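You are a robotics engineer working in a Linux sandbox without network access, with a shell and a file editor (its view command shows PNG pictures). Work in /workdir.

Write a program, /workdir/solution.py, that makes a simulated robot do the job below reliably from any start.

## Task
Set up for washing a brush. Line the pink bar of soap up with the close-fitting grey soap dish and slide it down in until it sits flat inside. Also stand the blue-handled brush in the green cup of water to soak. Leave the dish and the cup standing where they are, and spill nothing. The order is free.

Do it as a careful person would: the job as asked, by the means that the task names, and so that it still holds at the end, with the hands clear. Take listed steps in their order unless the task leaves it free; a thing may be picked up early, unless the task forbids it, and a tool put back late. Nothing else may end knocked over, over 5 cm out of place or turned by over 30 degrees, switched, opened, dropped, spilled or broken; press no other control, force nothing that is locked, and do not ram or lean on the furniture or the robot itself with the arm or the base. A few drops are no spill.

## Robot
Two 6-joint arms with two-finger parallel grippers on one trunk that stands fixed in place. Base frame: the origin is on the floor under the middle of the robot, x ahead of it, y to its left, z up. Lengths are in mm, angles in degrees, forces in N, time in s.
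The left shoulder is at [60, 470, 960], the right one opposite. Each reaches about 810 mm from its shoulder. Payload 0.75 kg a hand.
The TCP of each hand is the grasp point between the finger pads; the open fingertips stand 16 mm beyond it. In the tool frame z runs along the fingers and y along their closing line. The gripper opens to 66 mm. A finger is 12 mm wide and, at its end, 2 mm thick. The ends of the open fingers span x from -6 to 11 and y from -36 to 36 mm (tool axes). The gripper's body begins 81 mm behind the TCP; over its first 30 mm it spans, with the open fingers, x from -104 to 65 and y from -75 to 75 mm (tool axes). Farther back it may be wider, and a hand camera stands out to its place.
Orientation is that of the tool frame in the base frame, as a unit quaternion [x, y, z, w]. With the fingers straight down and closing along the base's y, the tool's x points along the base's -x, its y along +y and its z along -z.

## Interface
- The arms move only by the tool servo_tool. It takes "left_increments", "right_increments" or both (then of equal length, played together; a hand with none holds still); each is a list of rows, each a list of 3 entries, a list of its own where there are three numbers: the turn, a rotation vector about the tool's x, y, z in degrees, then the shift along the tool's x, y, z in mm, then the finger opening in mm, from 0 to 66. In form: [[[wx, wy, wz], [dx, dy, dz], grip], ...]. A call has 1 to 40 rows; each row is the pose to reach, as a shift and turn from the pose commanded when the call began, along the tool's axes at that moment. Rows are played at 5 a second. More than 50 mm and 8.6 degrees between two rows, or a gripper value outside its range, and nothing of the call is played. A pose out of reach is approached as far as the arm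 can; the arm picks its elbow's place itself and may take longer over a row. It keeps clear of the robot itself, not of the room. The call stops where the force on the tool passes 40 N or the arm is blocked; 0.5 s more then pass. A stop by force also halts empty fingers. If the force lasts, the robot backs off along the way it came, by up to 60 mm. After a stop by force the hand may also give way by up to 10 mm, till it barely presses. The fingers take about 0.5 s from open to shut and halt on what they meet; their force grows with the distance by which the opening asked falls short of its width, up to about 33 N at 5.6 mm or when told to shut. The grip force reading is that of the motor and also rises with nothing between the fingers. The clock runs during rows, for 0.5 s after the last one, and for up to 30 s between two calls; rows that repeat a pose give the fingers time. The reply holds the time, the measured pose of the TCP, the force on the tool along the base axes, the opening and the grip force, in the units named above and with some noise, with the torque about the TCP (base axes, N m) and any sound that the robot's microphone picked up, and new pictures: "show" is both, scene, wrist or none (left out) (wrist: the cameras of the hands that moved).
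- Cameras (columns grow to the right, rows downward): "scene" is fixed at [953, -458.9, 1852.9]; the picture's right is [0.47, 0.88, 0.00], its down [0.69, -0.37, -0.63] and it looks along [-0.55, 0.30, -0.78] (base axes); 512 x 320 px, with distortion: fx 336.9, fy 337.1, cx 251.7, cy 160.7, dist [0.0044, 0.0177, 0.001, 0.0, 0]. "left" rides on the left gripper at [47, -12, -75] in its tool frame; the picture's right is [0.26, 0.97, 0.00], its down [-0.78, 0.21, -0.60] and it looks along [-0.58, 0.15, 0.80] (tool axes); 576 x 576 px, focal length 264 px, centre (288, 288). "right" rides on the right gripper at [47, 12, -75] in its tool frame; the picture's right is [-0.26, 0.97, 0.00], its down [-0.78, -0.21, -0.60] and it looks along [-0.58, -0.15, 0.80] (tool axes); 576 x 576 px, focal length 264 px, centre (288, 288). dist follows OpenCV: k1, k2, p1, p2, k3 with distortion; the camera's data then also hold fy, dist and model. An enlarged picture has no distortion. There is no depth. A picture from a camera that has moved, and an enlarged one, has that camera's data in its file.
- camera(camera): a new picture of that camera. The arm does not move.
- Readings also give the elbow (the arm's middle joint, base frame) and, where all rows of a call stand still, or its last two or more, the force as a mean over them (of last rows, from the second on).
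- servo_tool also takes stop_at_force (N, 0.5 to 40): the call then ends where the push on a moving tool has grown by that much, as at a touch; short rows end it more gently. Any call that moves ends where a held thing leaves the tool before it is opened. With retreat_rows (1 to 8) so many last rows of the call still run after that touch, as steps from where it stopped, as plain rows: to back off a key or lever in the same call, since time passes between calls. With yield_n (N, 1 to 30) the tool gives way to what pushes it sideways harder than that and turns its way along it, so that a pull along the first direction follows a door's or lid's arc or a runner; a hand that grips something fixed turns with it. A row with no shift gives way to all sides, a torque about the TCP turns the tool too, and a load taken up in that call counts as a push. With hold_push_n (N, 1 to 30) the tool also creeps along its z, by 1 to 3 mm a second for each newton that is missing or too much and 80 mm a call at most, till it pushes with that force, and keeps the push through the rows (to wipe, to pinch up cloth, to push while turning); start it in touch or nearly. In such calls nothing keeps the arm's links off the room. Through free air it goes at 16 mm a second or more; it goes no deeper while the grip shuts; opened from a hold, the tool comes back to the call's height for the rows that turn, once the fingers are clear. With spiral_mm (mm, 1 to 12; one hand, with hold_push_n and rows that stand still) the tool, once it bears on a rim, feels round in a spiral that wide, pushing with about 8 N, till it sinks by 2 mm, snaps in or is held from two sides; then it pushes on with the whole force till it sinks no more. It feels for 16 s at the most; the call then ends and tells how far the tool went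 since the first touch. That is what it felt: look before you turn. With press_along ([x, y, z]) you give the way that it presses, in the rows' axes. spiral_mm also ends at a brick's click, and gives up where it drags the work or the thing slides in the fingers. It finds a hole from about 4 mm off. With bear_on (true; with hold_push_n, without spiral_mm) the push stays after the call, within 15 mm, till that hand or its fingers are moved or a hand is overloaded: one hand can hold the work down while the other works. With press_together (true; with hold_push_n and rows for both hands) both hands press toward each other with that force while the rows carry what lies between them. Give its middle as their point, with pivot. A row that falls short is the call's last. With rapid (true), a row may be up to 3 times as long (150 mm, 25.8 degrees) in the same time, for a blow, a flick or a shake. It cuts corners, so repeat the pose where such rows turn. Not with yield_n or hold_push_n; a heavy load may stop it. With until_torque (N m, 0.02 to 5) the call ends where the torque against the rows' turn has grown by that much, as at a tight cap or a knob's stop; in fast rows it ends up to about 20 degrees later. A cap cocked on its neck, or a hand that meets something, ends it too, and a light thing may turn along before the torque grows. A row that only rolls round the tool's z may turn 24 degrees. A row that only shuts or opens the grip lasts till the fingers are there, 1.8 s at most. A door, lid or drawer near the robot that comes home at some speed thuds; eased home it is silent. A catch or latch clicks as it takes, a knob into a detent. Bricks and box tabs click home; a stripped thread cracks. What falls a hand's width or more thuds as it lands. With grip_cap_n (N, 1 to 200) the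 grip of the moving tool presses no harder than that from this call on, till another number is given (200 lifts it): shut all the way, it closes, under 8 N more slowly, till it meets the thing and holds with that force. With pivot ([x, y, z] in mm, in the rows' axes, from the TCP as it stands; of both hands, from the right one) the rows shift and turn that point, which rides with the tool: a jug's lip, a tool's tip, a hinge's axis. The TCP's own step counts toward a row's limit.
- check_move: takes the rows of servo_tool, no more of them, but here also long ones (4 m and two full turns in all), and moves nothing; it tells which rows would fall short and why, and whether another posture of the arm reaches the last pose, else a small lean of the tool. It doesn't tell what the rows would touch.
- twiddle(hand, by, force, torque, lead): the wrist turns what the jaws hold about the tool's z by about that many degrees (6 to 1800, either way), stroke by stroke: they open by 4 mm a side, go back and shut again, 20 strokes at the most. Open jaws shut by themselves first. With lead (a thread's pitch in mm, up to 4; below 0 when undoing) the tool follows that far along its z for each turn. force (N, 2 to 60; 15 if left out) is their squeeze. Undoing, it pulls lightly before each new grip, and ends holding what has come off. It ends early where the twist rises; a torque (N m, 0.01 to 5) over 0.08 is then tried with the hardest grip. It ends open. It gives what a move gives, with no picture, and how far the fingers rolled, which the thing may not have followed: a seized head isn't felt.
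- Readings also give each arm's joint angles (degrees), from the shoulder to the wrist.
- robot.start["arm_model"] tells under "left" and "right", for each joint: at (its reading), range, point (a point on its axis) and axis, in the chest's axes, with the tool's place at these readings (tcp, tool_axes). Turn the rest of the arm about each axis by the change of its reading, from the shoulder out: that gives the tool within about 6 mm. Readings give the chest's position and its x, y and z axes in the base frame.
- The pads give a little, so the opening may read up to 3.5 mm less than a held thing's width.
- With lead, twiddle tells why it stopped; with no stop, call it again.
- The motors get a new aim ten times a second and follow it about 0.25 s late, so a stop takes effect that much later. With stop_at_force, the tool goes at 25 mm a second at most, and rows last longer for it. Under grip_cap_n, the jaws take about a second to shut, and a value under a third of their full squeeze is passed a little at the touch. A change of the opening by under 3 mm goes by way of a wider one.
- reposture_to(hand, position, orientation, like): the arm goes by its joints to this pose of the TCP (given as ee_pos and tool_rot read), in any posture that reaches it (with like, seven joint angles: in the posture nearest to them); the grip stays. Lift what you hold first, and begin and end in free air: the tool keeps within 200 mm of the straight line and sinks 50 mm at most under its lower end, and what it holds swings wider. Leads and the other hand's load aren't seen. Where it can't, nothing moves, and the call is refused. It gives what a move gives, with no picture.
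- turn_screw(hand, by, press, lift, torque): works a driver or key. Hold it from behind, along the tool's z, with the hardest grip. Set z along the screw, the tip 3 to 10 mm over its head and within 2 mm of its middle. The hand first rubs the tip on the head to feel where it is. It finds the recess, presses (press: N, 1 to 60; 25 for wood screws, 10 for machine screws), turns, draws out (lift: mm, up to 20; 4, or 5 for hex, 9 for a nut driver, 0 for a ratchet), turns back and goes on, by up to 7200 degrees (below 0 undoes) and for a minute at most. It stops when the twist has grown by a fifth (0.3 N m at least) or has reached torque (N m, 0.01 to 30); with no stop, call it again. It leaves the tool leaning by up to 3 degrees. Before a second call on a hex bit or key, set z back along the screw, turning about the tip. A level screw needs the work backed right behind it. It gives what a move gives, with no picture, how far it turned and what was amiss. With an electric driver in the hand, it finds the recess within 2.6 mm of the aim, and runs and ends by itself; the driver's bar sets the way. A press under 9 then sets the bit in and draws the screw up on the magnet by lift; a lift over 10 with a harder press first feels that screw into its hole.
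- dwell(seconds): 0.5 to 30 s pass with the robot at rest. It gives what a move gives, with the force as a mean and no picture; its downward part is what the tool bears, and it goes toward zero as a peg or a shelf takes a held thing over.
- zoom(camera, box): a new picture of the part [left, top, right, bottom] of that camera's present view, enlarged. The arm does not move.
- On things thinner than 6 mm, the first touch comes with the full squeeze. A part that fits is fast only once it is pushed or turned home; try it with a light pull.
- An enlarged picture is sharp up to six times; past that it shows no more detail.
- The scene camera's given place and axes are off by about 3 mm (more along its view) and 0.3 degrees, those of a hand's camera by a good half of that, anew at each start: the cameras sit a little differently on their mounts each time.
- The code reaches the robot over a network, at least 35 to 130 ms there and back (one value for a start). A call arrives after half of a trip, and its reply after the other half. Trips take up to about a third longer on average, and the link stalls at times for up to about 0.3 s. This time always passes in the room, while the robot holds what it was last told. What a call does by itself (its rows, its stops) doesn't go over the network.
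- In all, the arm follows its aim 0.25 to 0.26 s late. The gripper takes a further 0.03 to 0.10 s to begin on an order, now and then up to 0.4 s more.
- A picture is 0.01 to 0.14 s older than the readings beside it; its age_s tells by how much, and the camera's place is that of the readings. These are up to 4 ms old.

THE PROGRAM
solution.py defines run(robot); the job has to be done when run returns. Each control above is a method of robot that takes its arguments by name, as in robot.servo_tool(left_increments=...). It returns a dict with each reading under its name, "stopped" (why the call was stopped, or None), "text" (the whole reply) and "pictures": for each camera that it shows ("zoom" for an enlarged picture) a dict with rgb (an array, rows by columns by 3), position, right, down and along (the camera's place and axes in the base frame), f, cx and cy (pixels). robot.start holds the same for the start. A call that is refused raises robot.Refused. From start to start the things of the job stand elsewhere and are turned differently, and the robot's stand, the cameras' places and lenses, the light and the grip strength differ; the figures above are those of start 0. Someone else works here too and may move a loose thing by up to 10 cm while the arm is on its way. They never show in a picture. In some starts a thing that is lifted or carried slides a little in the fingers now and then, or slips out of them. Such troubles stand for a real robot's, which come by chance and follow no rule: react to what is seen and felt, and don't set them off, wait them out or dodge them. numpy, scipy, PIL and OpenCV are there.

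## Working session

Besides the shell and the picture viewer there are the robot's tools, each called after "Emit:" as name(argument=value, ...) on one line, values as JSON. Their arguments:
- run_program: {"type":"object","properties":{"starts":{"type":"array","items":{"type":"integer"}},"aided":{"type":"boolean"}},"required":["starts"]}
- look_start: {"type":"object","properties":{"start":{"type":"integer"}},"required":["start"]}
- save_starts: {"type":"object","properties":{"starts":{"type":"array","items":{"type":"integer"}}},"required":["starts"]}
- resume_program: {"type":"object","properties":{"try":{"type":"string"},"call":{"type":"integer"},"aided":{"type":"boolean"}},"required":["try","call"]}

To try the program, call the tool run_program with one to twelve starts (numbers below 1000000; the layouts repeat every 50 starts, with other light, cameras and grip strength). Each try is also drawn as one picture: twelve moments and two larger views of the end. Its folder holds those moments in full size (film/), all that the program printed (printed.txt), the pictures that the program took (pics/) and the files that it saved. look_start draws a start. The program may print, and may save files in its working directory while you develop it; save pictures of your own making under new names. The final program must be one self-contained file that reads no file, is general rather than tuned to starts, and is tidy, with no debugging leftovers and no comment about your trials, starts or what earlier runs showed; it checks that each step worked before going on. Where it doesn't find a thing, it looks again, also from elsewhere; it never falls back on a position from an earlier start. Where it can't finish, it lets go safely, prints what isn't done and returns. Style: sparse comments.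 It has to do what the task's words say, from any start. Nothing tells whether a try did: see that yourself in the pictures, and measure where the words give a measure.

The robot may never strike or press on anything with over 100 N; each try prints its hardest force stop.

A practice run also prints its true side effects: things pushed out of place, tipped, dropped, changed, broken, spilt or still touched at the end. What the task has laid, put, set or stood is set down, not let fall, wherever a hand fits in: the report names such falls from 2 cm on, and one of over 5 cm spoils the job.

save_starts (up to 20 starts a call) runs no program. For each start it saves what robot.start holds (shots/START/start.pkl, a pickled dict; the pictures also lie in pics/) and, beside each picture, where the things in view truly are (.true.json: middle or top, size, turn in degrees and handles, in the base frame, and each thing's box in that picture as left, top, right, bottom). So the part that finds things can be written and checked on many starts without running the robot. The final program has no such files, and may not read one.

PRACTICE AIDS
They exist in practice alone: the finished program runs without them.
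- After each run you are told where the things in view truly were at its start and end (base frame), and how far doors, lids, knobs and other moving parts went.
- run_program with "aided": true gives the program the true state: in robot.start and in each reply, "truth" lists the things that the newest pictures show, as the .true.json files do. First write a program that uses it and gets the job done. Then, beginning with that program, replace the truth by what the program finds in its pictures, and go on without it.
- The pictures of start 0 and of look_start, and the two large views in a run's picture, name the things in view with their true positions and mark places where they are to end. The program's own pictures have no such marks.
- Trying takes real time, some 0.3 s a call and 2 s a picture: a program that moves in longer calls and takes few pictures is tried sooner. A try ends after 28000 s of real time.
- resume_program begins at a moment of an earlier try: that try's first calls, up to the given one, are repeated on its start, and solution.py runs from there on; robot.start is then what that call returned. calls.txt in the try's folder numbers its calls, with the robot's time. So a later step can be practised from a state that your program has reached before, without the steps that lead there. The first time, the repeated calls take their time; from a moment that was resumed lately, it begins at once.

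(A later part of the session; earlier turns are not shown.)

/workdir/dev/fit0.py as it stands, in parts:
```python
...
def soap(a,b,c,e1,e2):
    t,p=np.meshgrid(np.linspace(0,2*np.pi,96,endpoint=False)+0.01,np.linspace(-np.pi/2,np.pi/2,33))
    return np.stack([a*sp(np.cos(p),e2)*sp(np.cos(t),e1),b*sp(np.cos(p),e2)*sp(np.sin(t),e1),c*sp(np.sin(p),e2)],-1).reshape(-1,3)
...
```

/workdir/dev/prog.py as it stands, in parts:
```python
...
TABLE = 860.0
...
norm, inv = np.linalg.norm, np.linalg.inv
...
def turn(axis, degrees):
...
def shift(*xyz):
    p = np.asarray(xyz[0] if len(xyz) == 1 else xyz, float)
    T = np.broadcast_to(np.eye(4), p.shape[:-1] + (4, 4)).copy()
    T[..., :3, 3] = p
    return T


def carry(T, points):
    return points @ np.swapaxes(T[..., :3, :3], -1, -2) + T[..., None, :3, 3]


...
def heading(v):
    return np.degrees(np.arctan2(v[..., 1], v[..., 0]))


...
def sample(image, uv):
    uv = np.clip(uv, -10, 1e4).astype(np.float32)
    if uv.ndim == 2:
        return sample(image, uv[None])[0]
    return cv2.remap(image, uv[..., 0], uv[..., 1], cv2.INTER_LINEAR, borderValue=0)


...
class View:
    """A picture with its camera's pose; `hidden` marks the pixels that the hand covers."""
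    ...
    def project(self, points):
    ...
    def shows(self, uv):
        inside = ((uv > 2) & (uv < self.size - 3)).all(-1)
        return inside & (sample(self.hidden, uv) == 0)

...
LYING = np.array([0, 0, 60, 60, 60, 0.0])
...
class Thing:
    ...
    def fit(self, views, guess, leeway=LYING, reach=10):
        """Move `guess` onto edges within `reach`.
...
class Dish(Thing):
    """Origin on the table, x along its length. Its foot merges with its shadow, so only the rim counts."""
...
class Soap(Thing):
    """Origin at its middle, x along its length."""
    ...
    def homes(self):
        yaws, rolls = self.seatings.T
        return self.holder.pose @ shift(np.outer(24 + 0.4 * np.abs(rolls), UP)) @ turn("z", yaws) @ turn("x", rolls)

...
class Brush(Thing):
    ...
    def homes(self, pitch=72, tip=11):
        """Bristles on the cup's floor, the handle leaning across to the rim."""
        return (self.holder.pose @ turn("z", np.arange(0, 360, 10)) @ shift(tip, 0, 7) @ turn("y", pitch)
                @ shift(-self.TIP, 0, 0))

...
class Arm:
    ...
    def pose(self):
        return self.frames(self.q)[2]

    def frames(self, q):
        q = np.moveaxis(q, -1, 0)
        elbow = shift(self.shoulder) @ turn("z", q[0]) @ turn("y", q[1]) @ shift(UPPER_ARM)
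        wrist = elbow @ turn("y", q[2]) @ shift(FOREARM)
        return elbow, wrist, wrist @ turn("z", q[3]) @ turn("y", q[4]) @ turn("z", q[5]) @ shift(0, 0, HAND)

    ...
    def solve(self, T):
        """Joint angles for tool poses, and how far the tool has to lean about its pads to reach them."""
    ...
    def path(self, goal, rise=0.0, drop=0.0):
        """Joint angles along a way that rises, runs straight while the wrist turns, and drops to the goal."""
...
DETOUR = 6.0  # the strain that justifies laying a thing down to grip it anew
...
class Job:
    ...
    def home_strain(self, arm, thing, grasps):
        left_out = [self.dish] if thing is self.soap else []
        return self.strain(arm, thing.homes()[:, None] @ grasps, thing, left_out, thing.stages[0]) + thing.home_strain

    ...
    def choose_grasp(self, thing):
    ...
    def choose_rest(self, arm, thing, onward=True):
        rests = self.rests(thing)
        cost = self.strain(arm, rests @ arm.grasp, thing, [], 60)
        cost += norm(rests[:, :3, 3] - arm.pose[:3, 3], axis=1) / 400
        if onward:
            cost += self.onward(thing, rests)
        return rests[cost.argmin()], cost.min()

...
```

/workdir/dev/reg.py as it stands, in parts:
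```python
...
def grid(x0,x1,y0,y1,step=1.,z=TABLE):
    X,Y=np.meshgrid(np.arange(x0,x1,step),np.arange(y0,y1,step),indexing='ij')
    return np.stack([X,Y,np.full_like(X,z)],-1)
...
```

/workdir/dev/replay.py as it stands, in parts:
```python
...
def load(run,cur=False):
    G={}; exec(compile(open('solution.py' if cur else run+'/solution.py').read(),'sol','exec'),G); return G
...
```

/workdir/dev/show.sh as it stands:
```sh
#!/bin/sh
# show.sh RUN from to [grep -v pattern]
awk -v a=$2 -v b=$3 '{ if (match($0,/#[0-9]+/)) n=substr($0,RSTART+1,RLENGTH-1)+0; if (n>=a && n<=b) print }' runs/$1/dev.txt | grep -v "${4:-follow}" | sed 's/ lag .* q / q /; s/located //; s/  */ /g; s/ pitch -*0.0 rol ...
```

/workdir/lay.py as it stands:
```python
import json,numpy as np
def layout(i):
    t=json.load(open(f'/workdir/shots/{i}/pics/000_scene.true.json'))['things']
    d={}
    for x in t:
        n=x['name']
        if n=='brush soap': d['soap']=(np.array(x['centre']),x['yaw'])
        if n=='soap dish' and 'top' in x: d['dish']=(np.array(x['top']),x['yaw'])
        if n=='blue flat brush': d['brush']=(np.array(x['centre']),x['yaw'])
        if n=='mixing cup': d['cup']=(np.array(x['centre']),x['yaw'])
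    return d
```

```bash
cd /workdir && cat > dev/rl.py <<'E'
import sys,glob,pickle,cv2; sys.path.insert(0,'dev')
from prog import *
np.set_printoptions(precision=1,suppress=True,linewidth=200,floatmode='fixed')
def mk(d):
    v=View.__new__(View); v.rgb=cv2.imdecode(d['rgb'],1).astype(np.float32); v.pose=d['pose']; v.focal=d['focal']; v.centre=d['centre']; v.dist=None
    v.size=np.array(v.rgb.shape[1::-1]); v.hidden=cv2.imdecode(d['hidden'],0); return v
def items(pat):
    for run in sorted(glob.glob('runs/'+pat)):
        try: its=pickle.load(open(run+'/soap.pkl','rb'))
        except FileNotFoundError: continue
        yield run[5:],its
def roll(T): return np.degrees(np.arcsin(T[2,1]))
def flatmap(v,T,res=4):
    x,y=np.meshgrid(np.arange(-32*res,32*res)/res,np.arange(-14*res,14*res)/res)
    P=np.dstack([x,y,15*np.sqrt(1-(y/27.5)**2)])
    uv=v.project(P@T[:3,:3].T+T[:3,3]); return sample(v.rgb,uv),v.shows(uv)
E
cat > dev/r2.py <<'E'
from rl import *
S=Soap(Dish()); rows=[]
for run,its in items(sys.argv[1]):
    out=[];ims=[]
    for it in its:
        if it['held'] is not None:
            v=mk(it['views'][0]); T,s,vis=S.fit([v],it['T'],np.array([60,25,6,25,5,10.]),6)
            r=np.degrees(np.arcsin((inv(it['held'])@T)[2,1]))
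            out.append(f"{r:5.1f}"+(f"({it['truth']['tilt']})" if it['truth'] else ''))
            im,ok=flatmap(v,it['T']); ims.append(im*ok[...,None])
    print(run,' '.join(out))
    ims=[ims[0],ims[len(ims)//2],ims[-1]]
    for im in ims: im[56,::8]=(0,255,0)
    rows.append(np.hstack(ims)); cv2.putText(rows[-1],run,(2,12),0,0.45,(255,255,0),1)
rows=rows[:16]+[0*rows[0]]*(len(rows[:16])%2)
cv2.imwrite('v.png',np.vstack([np.hstack(rows[i:i+2]) for i in range(0,len(rows),2)])[...,::-1])
E
python dev/r2.py '01[79]_*' | cut -c1-120; python dev/r2.py '0[12][08]_*' | cut -c1-140;  python dev/r2.py '020_*' >/dev/null
```

```text
017_start11 -16.5  -9.4  -6.9   1.9   2.1   2.0   1.9
017_start13   9.4   7.0   5.7   6.5
017_start14  -5.7  -4.7  -4.8  -4.7
017_start15  11.1   4.5   7.8  -4.6   0.5  -0.0
017_start16  -5.7  -9.5  -7.8  -7.9  -9.4
017_start17   2.9   0.4   0.4   2.6
017_start21  17.4  18.1  18.5  18.6
017_start22 -16.4 -14.0 -15.1 -16.5
017_start33  15.5  10.6  13.1  12.4
017_start37  14.1  14.8  13.6  17.8
017_start48 -25.6 -25.7 -26.7 -26.8
017_start54  14.5  12.1  13.4  16.5
019_start24   3.2   3.9   3.8   4.0
019_start26  -6.9   5.1   1.2   0.5  -1.5
019_start27   8.0   4.9   3.9   3.0
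019_start28  -4.7  -4.4  -1.9  -2.3
019_start30  -8.9  -8.7  -8.3  -7.3  -9.1
019_start31   0.4  -4.9   0.6   0.9
019_start32 -11.8 -10.2  -9.0  -7.9  -4.8
019_start34  -8.4  -6.4  -5.9  -4.6
019_start36 -10.9 -11.4 -11.4  16.2  13.9   5.2   7.6
019_start38  -5.7  -8.3  -7.1  -7.8
019_start39 -15.5 -16.3 -15.0 -15.2
019_start40 -11.9  -6.8  -7.0   6.2
018_start1 -11.0  -6.6  -3.7  -5.3
018_start10  -1.2  -0.9  -0.6  -0.2  -3.2
018_start11 -17.7 -16.5 -13.8  -2.7  -2.1  -2.4  -2.5
018_start12   9.5   6.4   9.8   6.4
018_start18   9.5   6.6   6.1   4.8
018_start19  -5.2  -4.0  -4.7  -4.5
018_start2   4.3   3.9   3.6   3.9
018_start20 -13.4  -5.0  -3.9  -5.5  -5.5
018_start3  10.3   8.1   9.6  12.7
018_start5   4.4   0.5   0.1  -0.1  -0.3
018_start7  15.8   6.8   8.7  10.9
018_start9  -4.1  -7.1  -5.3  -7.0
020_start10  -0.6(0)  -5.3(24)  -5.5(7)  -5.9(9)  -6.8(8)
020_start12  10.2(1)   8.1(0)  25.0(15)  23.2(3)  25.2(3)  24.5(4)
020_start18   8.4(2)   5.5(1)   6.6(10)   6.0(10)   4.9(9)   4.2(9)
020_start19  -6.0(1)   4.1(10)   1.9(9)   1.7(9)   2.0(9)
020_start2   5.0(0)   0.0(16)  -1.0(6)  -0.8(6)  -1.2(6)
020_start28  -3.3(1)  -8.3(7)  -8.4(5)  -7.9(6)  -8.6(5)
020_start34  -8.8(0)   0.5(20)   6.4(6)   5.7(7)   8.3(7)
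020_start7  14.3(0)   2.1(28)  -0.8(9)  -0.3(9)  -0.3(8)[ WARN:0@4.649] global loadsave.cpp:1063 imwrite_ Unsupported depth image for selected encoder is fallbacked to CV_8U.
[ WARN:0@4.026] global loadsave.cpp:1063 imwrite_ Unsupported depth image for selected encoder is fallbacked to CV_8U.
[ WARN:0@1.698] global loadsave.cpp:1063 imwrite_ Unsupported depth image for selected encoder is fallbacked to CV_8U.
```

View /workdir/v.png

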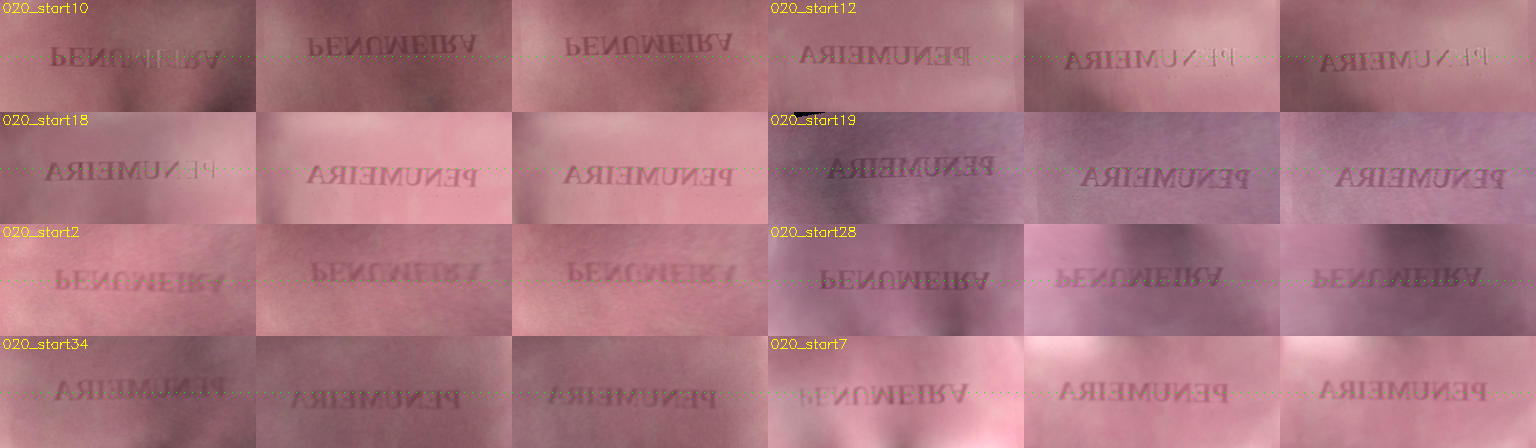

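```bash
cd /workdir && cat > dev/r3.py <<'E'
from rl import *
S=Soap(Dish())
def stamp(view,T,dbg=None):
    x,y=np.meshgrid(np.arange(-22,22.1,0.25),np.arange(-13,13.1,0.25))
    best=(0,0,0)
    for slope in np.arange(-0.06,0.07,0.03):
        yy=y+slope*x
        uv=view.project(carry(T,np.dstack([x,yy,15-yy**2/90])))
        strip=np.log(sample(view.rgb.sum(2),uv)+20); ok=view.shows(uv)
        strokes=np.abs(cv2.GaussianBlur(strip,(0,0),1.2,sigmaY=1.5)-cv2.GaussianBlur(strip,(0,0),4,sigmaY=1.5))
        ok=cv2.erode(ok.astype(np.uint8),np.ones((9,21)))
        prof=np.log((strokes*ok).sum(1)/(ok.sum(1)+1e-6)+1e-4)
        k=np.r_[[-1/20]*10,0,0,[1/17]*17,0,0,[-1/20]*10]
        sc=np.convolve(prof,k,'valid'); i=sc.argmax()
        if sc[i]>best[0]: best=(sc[i],y[20+i,0],slope)
    return best
if __name__=='__main__':
  for run,its in items(sys.argv[1]):
    out=[]
    for it in its:
        tr=f"({it['truth']['tilt']})" if it['truth'] else ''
        wr=[d for d in it['views'] if d['focal'][0]<300]
        if not wr: continue
        v=mk(wr[0]); T=it['T']
        if it['held'] is None:
            T=shift(T[:3,3])@turn('z',heading(T[:3,0])); T,s,vis=S.fit([v],T,LYING,6)
            indish=norm(T[:2,3]-it['dish'][:2,3])<15
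            if not indish and mode!='all' if (mode:=sys.argv[2]) else 0: continue
        elif sys.argv[2]=='dish': continue
        c,y0,sl=stamp(v,T)
        out.append(f"{'H' if it['held'] is not None else 'D' if indish else 't'}{-np.degrees(y0/15):.0f}/{c:.1f}{tr}")
    print(run,' '.join(out))
E
python dev/r3.py '020_*' all | cut -c1-250; python dev/r3.py '01[789]_*' held | cut -c1-200
```

```text
020_start10 t-0/2.1(0) t-0/1.9(0) t-1/2.0(0) H-2/1.7(0) t23/1.3(23) t21/2.2(23) t20/2.2(23) H11/2.0(24) H11/2.1(7) H11/2.1(9) H11/2.2(8) D2/2.1(0)
020_start12 t1/2.5(0) t1/2.6(0) t2/2.7(0) H1/2.4(1) t1/2.4(0) t1/2.5(0) t2/2.6(0) H1/2.6(0) D1/2.4(0) D1/2.5(0) D-19/2.6(18) H-0/2.6(15) H-2/2.4(3) H-3/2.4(3) H-3/2.5(4) D-11/2.2(11)
020_start18 t1/2.4(0) t1/2.6(0) t1/2.7(0) H-2/2.6(2) t2/2.4(0) t2/2.2(0) t2/2.5(0) H-9/2.0(1) H-9/2.8(10) H-8/2.8(10) H-7/2.8(9) H-7/2.8(9) D1/1.8(0)
020_start19 t1/1.5(0) t2/1.8(0) t3/2.1(0) H1/1.8(1) t-11/1.1(11) t-12/2.2(11) t-12/2.1(11) H-11/2.1(10) H-9/2.1(9) H-9/2.1(9) H-9/2.1(9) D-12/1.4(11)
020_start2 t-0/1.5(0) t4/0.2(0) t4/0.2(0) t-0/1.4(0) t-1/1.8(0) t-1/1.8(0) H-1/1.7(0) t-5/1.0(16) t-4/1.2(16) t-4/0.9(16) H8/1.3(16) H8/1.5(6) H8/1.5(6) H8/1.4(6) D1/1.0(0)
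020_start28 t-0/2.5(0) t-0/2.6(0) t-1/2.5(0) H-0/2.2(1) D13/2.4(11) D13/2.3(11) D13/2.3(11) D13/2.3(11) D13/2.3(11) D13/2.3(11) D14/2.4(11) D14/2.4(11) D13/2.3(11) D13/2.4(11) D14/2.4(11) D13/2.4(11) D13/2.4(11) D14/2.4(11) D13/2.5(11) D13/2.3(11) D1
020_start34 t1/1.5(0) t1/1.8(0) t2/1.9(0) H4/1.6(0) t-16/1.3(21) t-16/1.3(21) t-16/1.3(21) t-16/1.3(21) t-17/1.3(21) t-17/1.3(21) t-16/1.3(21) t-16/1.3(21) t-16/1.2(21) t-16/1.2(21) t-11/1.4(21) t-13/1.4(21) t-13/1.4(21) H-6/1.6(20) H-7/1.8(6) H-6/1.
020_start7 t-0/2.0(0) t-0/2.3(0) t-1/2.5(0) H-3/2.4(0) t31/1.8(28) t31/1.6(28) t31/2.0(29) H3/2.2(28) H-0/2.3(9) H-0/2.4(9) H2/2.3(8) D-0/2.0(0)
017_start11 H1/2.3 H3/2.4 H4/2.3 H14/0.7 H17/0.5 H15/0.7 H14/0.6 D-0/2.4
017_start13 H-0/2.6 H-0/2.7 H-0/2.8 H-0/2.8 D1/2.2
017_start14 H4/2.2 H5/2.2 H5/2.1 H6/2.1 D1/2.3
017_start15 H2/2.6 H-5/2.4 H-4/2.5 H-5/2.5 H-5/2.6 H-4/2.5 D2/2.4
017_start16 H-1/2.0 H4/1.7 H4/1.8 H4/1.7 H4/1.7 D2/1.5
017_start17 H-0/2.1 H-0/2.1 H-0/2.1 H1/2.0 D-0/2.4
017_start21 H-1/2.5 H-1/2.7 H-2/2.7 H-1/2.6 D1/1.6
017_start22 H1/2.1 H1/2.1 H1/2.1 H1/2.1 D1/1.2
017_start33 H-0/2.3 H-0/2.3 H2/2.3 H1/2.4 D12/1.3
017_start37 H4/2.5 H5/2.6 H4/2.5 H5/2.6 D-11/2.2
017_start48 H2/2.4 H3/2.7 H2/2.6 H1/2.7 D-1/1.7
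017_start54 H-1/2.5 H3/3.1 H3/2.9 H3/2.9 D-1/1.9
018_start1 H3/2.4 H-3/2.3 H-2/2.4 H-2/2.4 D3/2.7
018_start10 H-1/1.8 H1/2.1 H1/2.0 H1/2.1 H2/2.1 D2/2.1
018_start11 H-0/2.3 H1/2.4 H3/2.3 H2/0.7 H2/0.7 H2/0.7 H1/0.7 D2/2.4
018_start12 H3/2.4 H1/2.5 H1/2.5 H1/2.5 D-0/2.6
018_start18 H-1/2.6 H-3/2.9 H-2/2.8 H-2/2.8 D-0/2.3
018_start19 H2/1.8 H2/2.0 H2/2.0 H2/2.1 D-0/1.9
018_start2 H-0/1.7 H-0/1.7 H-0/1.8 H-0/1.6 D1/1.0
018_start20 H3/2.4 H4/2.4 H2/2.3 H2/2.5 H3/2.5 D1/2.6
018_start3 H1/2.7 H-4/2.9 H-4/2.8 H-4/2.8 D2/2.6
018_start5 H-1/2.3 H6/2.4 H7/2.5 H7/2.5 H7/2.5 D-1/2.0
018_start7 H-1/2.2 H-3/2.3 H-4/2.3 H-3/2.3 D1/1.6
018_start9 H1/2.4 H5/2.0 H5/2.1 H5/2.0 D-0/2.2
019_start24 H-2/2.1 H-2/2.0 H-2/2.1 H-2/2.1 D1/2.4
019_start26 H3/2.5 H-12/2.4 H-8/2.4 H-9/2.5 H-6/2.5 D-1/2.5
019_start27 H2/2.5 H-0/2.6 H1/2.7 H1/2.7 D1/1.8
019_start28 H1/2.2 H1/2.1 H1/2.2 H-0/2.1 D2/2.4
019_start30 H4/1.5 H4/1.8 H4/1.8 H4/1.7 H3/1.8 D-0/1.8
019_start31 H2/2.2 H1/2.3 H2/2.4 H3/2.3 D2/2.3
019_start32 H-3/2.0 H-2/1.8 H-1/2.0 H-2/1.9 H-2/1.8 D1/1.6
019_start34 H8/1.6 H9/1.9 H9/1.8 H9/1.8 D-0/1.5
019_start36 H-1/2.6 H-1/2.5 H-1/2.4 H-0/2.7 H-1/2.9 H-1/2.7 H-1/2.9 D2/2.3
019_start38 H-2/2.0 H5/1.9 H4/1.9 H5/1.8 D1/1.9
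019_start39 H1/2.2 H1/2.2 H1/2.2 H1/2.2 D1/1.8
019_start40 H-1/2.4 H6/2.3 H5/2.3 H6/2.3 D1/2.1
```

```bash
cd /workdir && for r in 017_start33 017_start37 017_start11 018_start11; do echo == $r; grep "GRASP soap\|REST\|HOME? soap" runs/$r/dev.txt | cut -c1-90 | tail -4 | head -3; n=$(grep -n "HOME? soap" runs/$r/dev.txt | head -1 | cut -d: -f1); head -$n runs/$r/dev.txt | grep "follow\|fit soap\|grip" | tail -7 | head -5| sed 's/ lag .* q / q /;s/  */ /g' | cut -c1-140; done; echo; dev/show.sh 020_start12 100 107 xxx
cat > dev/t5.py <<'E'
import sys,pickle,time; sys.path.insert(0,'dev'); sys.path.insert(0,'.')
from prog import *
from lay import layout
class R: pass
for i in map(int,sys.argv[1:]) if sys.argv[1:] else range(50):
    r=R(); r.start=pickle.load(open(f'shots/{i}/start.pkl','rb')); J=Job(r); L=layout(i)
    J.map.weight[(J.map.grid[...,0]>np.min([L[k][0][0] for k in L])-60)&(J.map.grid[...,0]<640)]=1
    for th in J.things:
        p,y=L[th.name]; th.pose=shift(p[0],p[1],TABLE+th.rest)@turn('z',y)@shift(-20*(th.name=='brush'),0,0)
    th=J.soap; out=f'{i:2d}'; show=False; t0=time.time()
    for _ in range(3):
        try: arm,g=J.choose_grasp(th)
        except Setback as e: out+=' blocked'; J.brush.pose=J.brush.homes(64,23)[27]; show=True; continue
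        q,lean=arm.solve(th.pose@g); g2=inv(th.pose)@arm.frames(q)[2]
        c=J.home_strain(arm,th,g2[None])[:,0]; arm.grasp=g2; arm.load=th
        out+=f' | {arm.name[0]} tilt {np.degrees(np.arcsin(-g[2,0])):3.0f} roll {np.degrees(np.arcsin(g[2,1])):2.0f} x {(g@[3,0,16,1])[0]:3.0f} lean {lean:2.0f} home {c.min():4.1f}'
        if c.min()>DETOUR:
            rest,oc=J.choose_rest(arm,th)
            if oc+DETOUR<c.min(): th.pose=rest; arm.load=None; out+=f' REST {oc:.1f}'; show=True; continue
        q2,l2=arm.solve(th.homes()[c.argmin()]@g2); T=arm.frames(q2)[2]@inv(g2); ro=np.degrees(np.arcsin(T[2,1]))
        out+=f' lean {l2:2.0f} pitch {np.degrees(np.arcsin(T[2,0])):3.0f} roll {ro:3.0f}'; show|=abs(ro)>1.5 or l2>3 or lean>3 or abs(g[2,1])>.01
        break
    if show: print(out,f'{time.time()-t0:.0f}s')
E
python dev/t5.py
```

```text
== 017_start33
#74 GRASP soap right tilt -35 at [ 534.3 -184.5  875.0] yaw 82.3 pitch -0.0 roll 0.0 1.8s
#109 HOME? soap True [-2.9  0.7 24.9] yaw -5.1 pitch -0.3 roll 1.8
#116 HOME? soap True [-2.8 -3.0 24.7] yaw -2.7 pitch -0.4 roll 4.7
 #101 t118.3 follow right miss [ 0.1 -0.3 0.1 0.9 0.3 1.3] q [ 32.4 52.7 44.1 33.4 62.3 105.7] F 31 gap 53.3
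 #103 fit soap v1 sup 0.95 vis 0.75 [557.8 -32.4 899.3] yaw 94.2 pitch -3.9 roll -7.0 d [ 0.0 0.4 1.3 0.4 -0.2 -0.1]
 #104 t121.9 follow right miss [-0.1 0.1 -0.3 1.0 -1.4 -1.1] q [ 32.3 53.6 44.6 33.4 61.9 106.9] F 27 gap 53.2
 #105 t123.5 follow right miss [-0.0 0.0 -0.1 0.2 -0.5 -2.0] q [ 32.4 53.6 44.8 33.5 61.7 106.6] F 10 gap 53.1
 #106 grip right 61 gap 61.0 force 0.1
== 017_start37
#39 GRASP soap right tilt -35 at [ 541.3 -373.3  875.0] yaw 16.6 pitch -0.0 roll 0.0 2.9s
#73 HOME? soap True [ 0.8 -0.2 25.9] yaw 1.6 pitch -0.6 roll -5.0
#80 HOME? soap True [-0.2  0.1 26.2] yaw 3.0 pitch -1.1 roll -4.7
 #65 t80.6 follow right miss [-0.1 0.2 -0.0 0.8 -0.8 -4.1] q [ 53.7 52.5 44.7 -34.0 70.4 -100.0] F 31 gap 52.8
 #66 t82.2 follow right miss [ 0.5 -0.3 -0.0 0.5 0.6 3.4] q [ 53.8 51.8 44.7 -34.0 70.4 -99.9] F 17 gap 52.8
 #68 fit soap v1 sup 0.87 vis 0.78 [528.0 -38.0 892.4] yaw -15.8 pitch -2.7 roll 3.8 d [-0.0 -1.2 0.9 -0.4 0.2 -5.7]
 #69 t85.8 follow right miss [ 0.1 -0.3 -0.2 -0.7 0.9 0.8] q [ 53.7 52.3 44.5 -33.1 70.5 -100.1] F 25 gap 52.8
 #70 grip right 61 gap 61.0 force 0.0
== 017_start11
#209 GRASP soap left tilt 45 at [ 524.9 -101.4  875.0] yaw 116.2 pitch -0.0 roll 0.0 2.3s
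#226 REST [490.0 220.0 875.0] yaw -160.0 pitch -0.0 roll 0.0 cost 16.5 1.3s
#241 HOME? soap True [ 1.3  1.2 25.8] yaw -1.0 pitch -1.2 roll -2.2
 #233 t269.2 follow left miss [ 0.0 -0.3 0.1 -0.8 -1.2 -0.5] q [-39.4 50.6 52.1 -8.0 31.5 20.5] F 8 gap 53.0
 #235 fit soap v1 sup 0.52 vis 0.75 [613.0 -0.1 894.5] yaw 127.9 pitch -0.2 roll -9.3 d [-0.0 -0.1 -0.5 0.2 -0.2 0.0]
 #236 t271.6 follow left miss [-0.2 -0.2 -0.2 -0.3 -0.8 2.0] q [-39.4 51.0 52.8 -8.4 30.2 20.5] F 8 gap 53.0
 #237 t273.0 follow left miss [-0.2 -0.1 -0.2 -0.4 -0.6 0.3] q [-39.4 51.1 52.9 -8.4 30.1 20.5] F 7 gap 53.0
 #238 grip left 61 gap 61.0 force 0.1
== 018_start11
#113 GRASP soap left tilt 40 at [526.2 -94.8 875.0] yaw 138.6 pitch -0.0 roll 0.0 2.3s
#130 REST [490.0 220.0 875.0] yaw -140.0 pitch -0.0 roll 0.0 cost 15.7 1.4s
#146 HOME? soap True [ 4.7 -1.9 25.5] yaw 2.3 pitch -0.5 roll 4.1
 #138 t165.0 follow left miss [ 0.2 -0.2 -0.0 0.5 -0.1 -0.2] q [-40.7 50.9 50.6 0.9 34.2 16.1] F 4 gap 53.0
 #140 fit soap v1 sup 0.55 vis 0.74 [614.8 0.5 896.3] yaw 127.7 pitch -0.2 roll -9.3 d [-0.0 -0.1 0.0 -0.0 0.1 -0.0]
 #141 t167.4 follow left miss [-0.2 -0.2 0.1 1.8 0.8 -0.8] q [-40.2 51.3 51.9 -1.4 32.1 18.8] F 4 gap 52.8
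 #142 t169.0 follow left miss [-0.2 -0.2 0.3 0.8 1.1 -0.4] q [-40.3 51.0 52.4 -1.0 31.9 18.3] F 30 gap 52.8
 #143 grip left 61 gap 61.0 force 0.1

 #100 fit soap v1 sup 0.83 vis 0.82 [503.3 -76.9 904.2] yaw 3.1 pitch 1.6 roll -0.1 d [-0.0 1.4 1.0 0.4 -0.4 0.6]
 #100 inhand [ -5.2 0.0 -12.9] yaw -179.0 pitch 28.2 roll -13.9
 #100 fit dish v2 sup 0.81 vis 1.17 [502.5 -76.1 860.0] yaw 0.9 d [ 0.0 0.0 -1.0 0.6 0.1 0.0]
 #101 t120.7 follow right miss [ 0.2 0.1 -0.2 0.3 -0.7 1.0] q [ 44.7 30.6 81.9 -14.4 37.4 -121.8] F 7 gap 54.6
 #102 hand right True off [ 0.4 -0.0 0.5 -3.6 -1.1 1.0] [-4.3 2.8 -0.7] at [491.4 -79.5 902.2] 2.2s
 #103 fit soap v1 sup 0.93 vis 0.80 [502.0 -77.2 893.8] yaw 1.3 pitch -0.3 roll 0.2 d [ 0.0 -0.3 0.8 -0.1 -0.2 0.3]
 #103 inhand [ -5.3 0.1 -12.6] yaw -178.1 pitch 28.1 roll -13.5
 #103 fit dish v2 sup 0.85 vis 1.34 [501.8 -77.4 860.0] yaw 0.6 d [ 0.0 0.0 -0.3 -0.7 -1.3 0.0]
 #104 t123.4 follow right miss [-0.1 -0.4 0.2 -0.1 0.5 1.6] q [ 45.0 31.5 82.3 -16.2 36.7 -119.6] F 6 gap 54.6
 #105 t124.8 follow right miss [ 0.1 -0.1 -0.2 -0.2 0.0 1.2] q [ 44.9 31.5 82.3 -15.8 36.8 -119.5] F 11 gap 54.6
 #106 grip right 61 gap 60.5 force 0.1
 #107 t129.4 follow right miss [ 0.1 -0.3 -0.1 2.1 -1.4 1.6] q [ 44.7 27.2 76.3 -12.9 46.4 -123.6] F 8 gap 60.5
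#107 RELEASED
 1 | r tilt -15 roll  0 x   0 lean  0 home  2.4 lean  4 pitch   0 roll  -4 0s
 4 | r tilt -35 roll  0 x   0 lean  0 home  2.9 lean  4 pitch   3 roll   3 0s
 7 | r tilt -15 roll  0 x   0 lean  0 home  1.4 lean  2 pitch   0 roll   2 0s
 8 | r tilt -35 roll  0 x   0 lean  0 home  2.3 lean  3 pitch  -3 roll   2 0s
11 blocked | r tilt -25 roll  0 x   0 lean  0 home  inf REST 18.9 | l tilt -40 roll  0 x   0 lean  0 home 13.0 lean  2 pitch  -2 roll  -9 25s
21 | r tilt -30 roll  0 x   0 lean  0 home  9.6 lean  4 pitch   1 roll  12 7s
23 | r tilt -15 roll  0 x   0 lean  0 home 23.4 REST 7.3 | l tilt -40 roll  0 x   0 lean  1 home  0.1 lean  0 pitch  -0 roll   0 6s
29 | r tilt -15 roll  0 x   0 lean  0 home  inf REST 5.3 | l tilt -35 roll  0 x   0 lean  1 home  0.0 lean  0 pitch  -0 roll   0 12s
33 | r tilt -35 roll  0 x   0 lean  0 home  5.4 lean  7 pitch   3 roll  -5 5s
35 | r tilt -25 roll  0 x   0 lean  0 home 15.0 REST 8.4 | l tilt  45 roll  0 x   0 lean  0 home  0.3 lean  0 pitch  -0 roll   0 13s
36 | r tilt -10 roll  0 x   0 lean  0 home 25.6 REST 2.8 | l tilt -35 roll  0 x   0 lean  0 home  0.3 lean  0 pitch  -0 roll   0 12s
37 | r tilt  30 roll  0 x   0 lean  0 home  2.8 lean  4 pitch   2 roll   3 0s
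40 | r tilt -25 roll  0 x   0 lean  0 home  1.6 lean  2 pitch  -1 roll   2 0s
42 | r tilt  -5 roll  0 x   0 lean  0 home 23.6 REST 9.7 | l tilt  45 roll  0 x   0 lean  0 home  4.0 lean  5 pitch  -5 roll  -1 23s
48 | r tilt -30 roll  0 x   0 lean 14 home  0.5 lean  0 pitch   0 roll   0 0s
```

```bash
cd /workdir && cat > dev/r4.py <<'E'
from r3 import *
for run,its in items(sys.argv[1]):
    out=[]
    for it in its[-2:]:
        if it['held'] is not None: continue
        for d in it['views']:
            v=mk(d); T=it['T']
            T=shift(*T[:2,3],884)@turn('z',heading(T[:3,0])); T,s,vis=S.fit([v],T,LYING,6)
            c,y0,sl=stamp(v,T)
            out.append(f"{'W' if d['focal'][0]<300 else 'S'}{-np.degrees(y0/15):.0f}/{c:.1f}")
    print(run,' '.join(out),end=' | ')
E
python dev/r4.py '0*'
```

```text
017_start11 S2/2.8 W1/2.4 S2/2.3 | 017_start13 S2/2.0 S3/1.9 | 017_start14 S2/2.3 S2/2.3 | 017_start15 S3/2.3 S3/2.3 | 017_start16 S3/2.3 S3/2.3 | 017_start17 S-2/1.4 S-2/1.5 | 017_start21 S1/2.1 S1/2.1 | 017_start22 S1/2.0 S1/2.0 | 017_start33 S13/2.3 S13/2.3 | 017_start37 S-12/2.0 S-12/1.9 | 017_start48 S-0/2.6 S-0/2.5 | 017_start54 S-3/2.3 S-3/2.2 | 018_start1 S3/2.1 S3/2.1 | 018_start10 S2/1.3 S2/1.3 | 018_start11 S8/2.9 W3/2.4 S4/2.5 | 018_start12 S-0/2.1 S-0/2.0 | 018_start18 S3/2.2 S3/2.2 | 018_start19 S1/1.3 S-0/1.4 | 018_start2 S-1/2.0 S-1/2.0 | 018_start20 S2/2.5 S2/2.5 | 018_start3 S4/1.9 S4/2.0 | 018_start5 S2/2.3 S2/2.2 | 018_start7 S1/1.9 S1/1.9 | 018_start9 S-4/1.4 S-4/1.5 | 019_start24 S3/1.7 S4/1.7 | 019_start26 S-1/1.5 S-2/1.4 | 019_start27 S3/2.5 S3/2.5 | 019_start28 S2/1.6 S3/1.5 | 019_start30 S-0/1.7 S-0/1.7 | 019_start31 S6/1.7 S6/1.6 | 019_start32 S-0/1.8 S-0/1.8 | 019_start34 S1/1.5 S1/1.5 | 019_start36 S2/2.2 S2/2.3 | 019_start38 S3/1.6 S3/1.5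 | 019_start39 S1/2.7 S1/2.7 | 019_start40 S4/2.2 S3/2.1 | 020_start10 S3/1.5 W2/2.1 S2/1.2 | 020_start12 S-11/2.0 W-12/2.2 S-11/2.0 | 020_start18 S3/2.3 W1/1.8 S3/2.2 | 020_start19 S-11/2.1 W-12/1.4 S-11/2.1 | 020_start2 S-1/2.0 W1/1.0 S-1/2.0 | 020_start28 S3/1.4 W2/1.6 S3/1.5 | 020_start34 S30/1.8 W-0/1.5 S-0/1.5 | 020_start7 S-0/1.8 W-0/2.0 S-0/1.8 | 
```

```bash
cd /workdir && cat > dev/r5.py <<'E'
from r3 import *
D={'t':[], 'D':[]}
for run,its in items('0*'):
    for kind,sel in (('t',its[:1]),('D',its[-1:])):
      for it in sel:
        for d in it['views']:
            if d['focal'][0]<300 or it['held'] is not None: continue
            v=mk(d); T=it['T']
            T=shift(*T[:2,3],884 if kind=='D' else 875)@turn('z',heading(T[:3,0])); T,s,vis=S.fit([v],T,LYING,6)
            c,y0,sl=stamp(v,T); cam=(inv(T)@v.pose)[:3,3]
            if c>0.9: D[kind].append((cam[1]/cam[2],y0))
for k,d in D.items():
    d=np.array(sorted(d)); g=np.abs(d[:,1])<2; a=np.polyfit(*d[g].T,1); print(k,len(d),a.round(2).tolist(),'sd deg',np.degrees(np.std(d[g,1]-np.polyval(a,d[g,0]))/15).round(1)); print(' '.join(f'{x:.2f}:{np.degrees((y-np.polyval(a,x))/15):.0f}' for x,y in d))
E
python dev/r5.py
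```

```text
t 41 [-0.76, -0.11] sd deg 1.5
-1.24:2 -1.22:3 -1.07:2 -1.01:0 -0.99:-1 -0.99:0 -0.98:-1 -0.96:1 -0.96:1 -0.83:-0 -0.80:-2 -0.80:-2 -0.59:3 -0.55:-5 -0.53:1 -0.53:1 -0.52:-1 -0.46:17 -0.41:-1 -0.41:-1 -0.40:0 -0.34:0 -0.32:0 -0.32:0 -0.32:-0 -0.31:-1 -0.28:-0 -0.25:3 -0.22:-0 -0.22:-0 -0.21:-1 -0.14:-1 -0.07:-1 -0.07:-1 -0.01:-1 0.18:0 0.18:0 0.21:1 0.69:-0 1.03:-0 1.39:3
D 44 [0.78, -0.25] sd deg 1.1
-0.94:-2 -0.82:1 -0.81:1 -0.76:1 -0.73:1 -0.72:1 -0.71:0 -0.71:0 -0.60:-1 -0.56:1 -0.56:-1 -0.52:1 -0.48:-0 -0.45:-1 -0.45:-1 -0.40:-1 -0.39:2 -0.37:-1 -0.36:-11 -0.35:-1 -0.35:0 -0.34:-2 -0.32:-1 -0.25:1 -0.16:1 -0.16:13 -0.09:-2 0.21:0 0.24:12 0.27:-1 0.29:0 0.29:1 0.30:1 0.36:-1 0.41:-1 0.42:12 0.47:-0 0.50:-1 0.59:-1 0.67:1 0.75:3 0.77:-1 0.82:1 0.93:0
```

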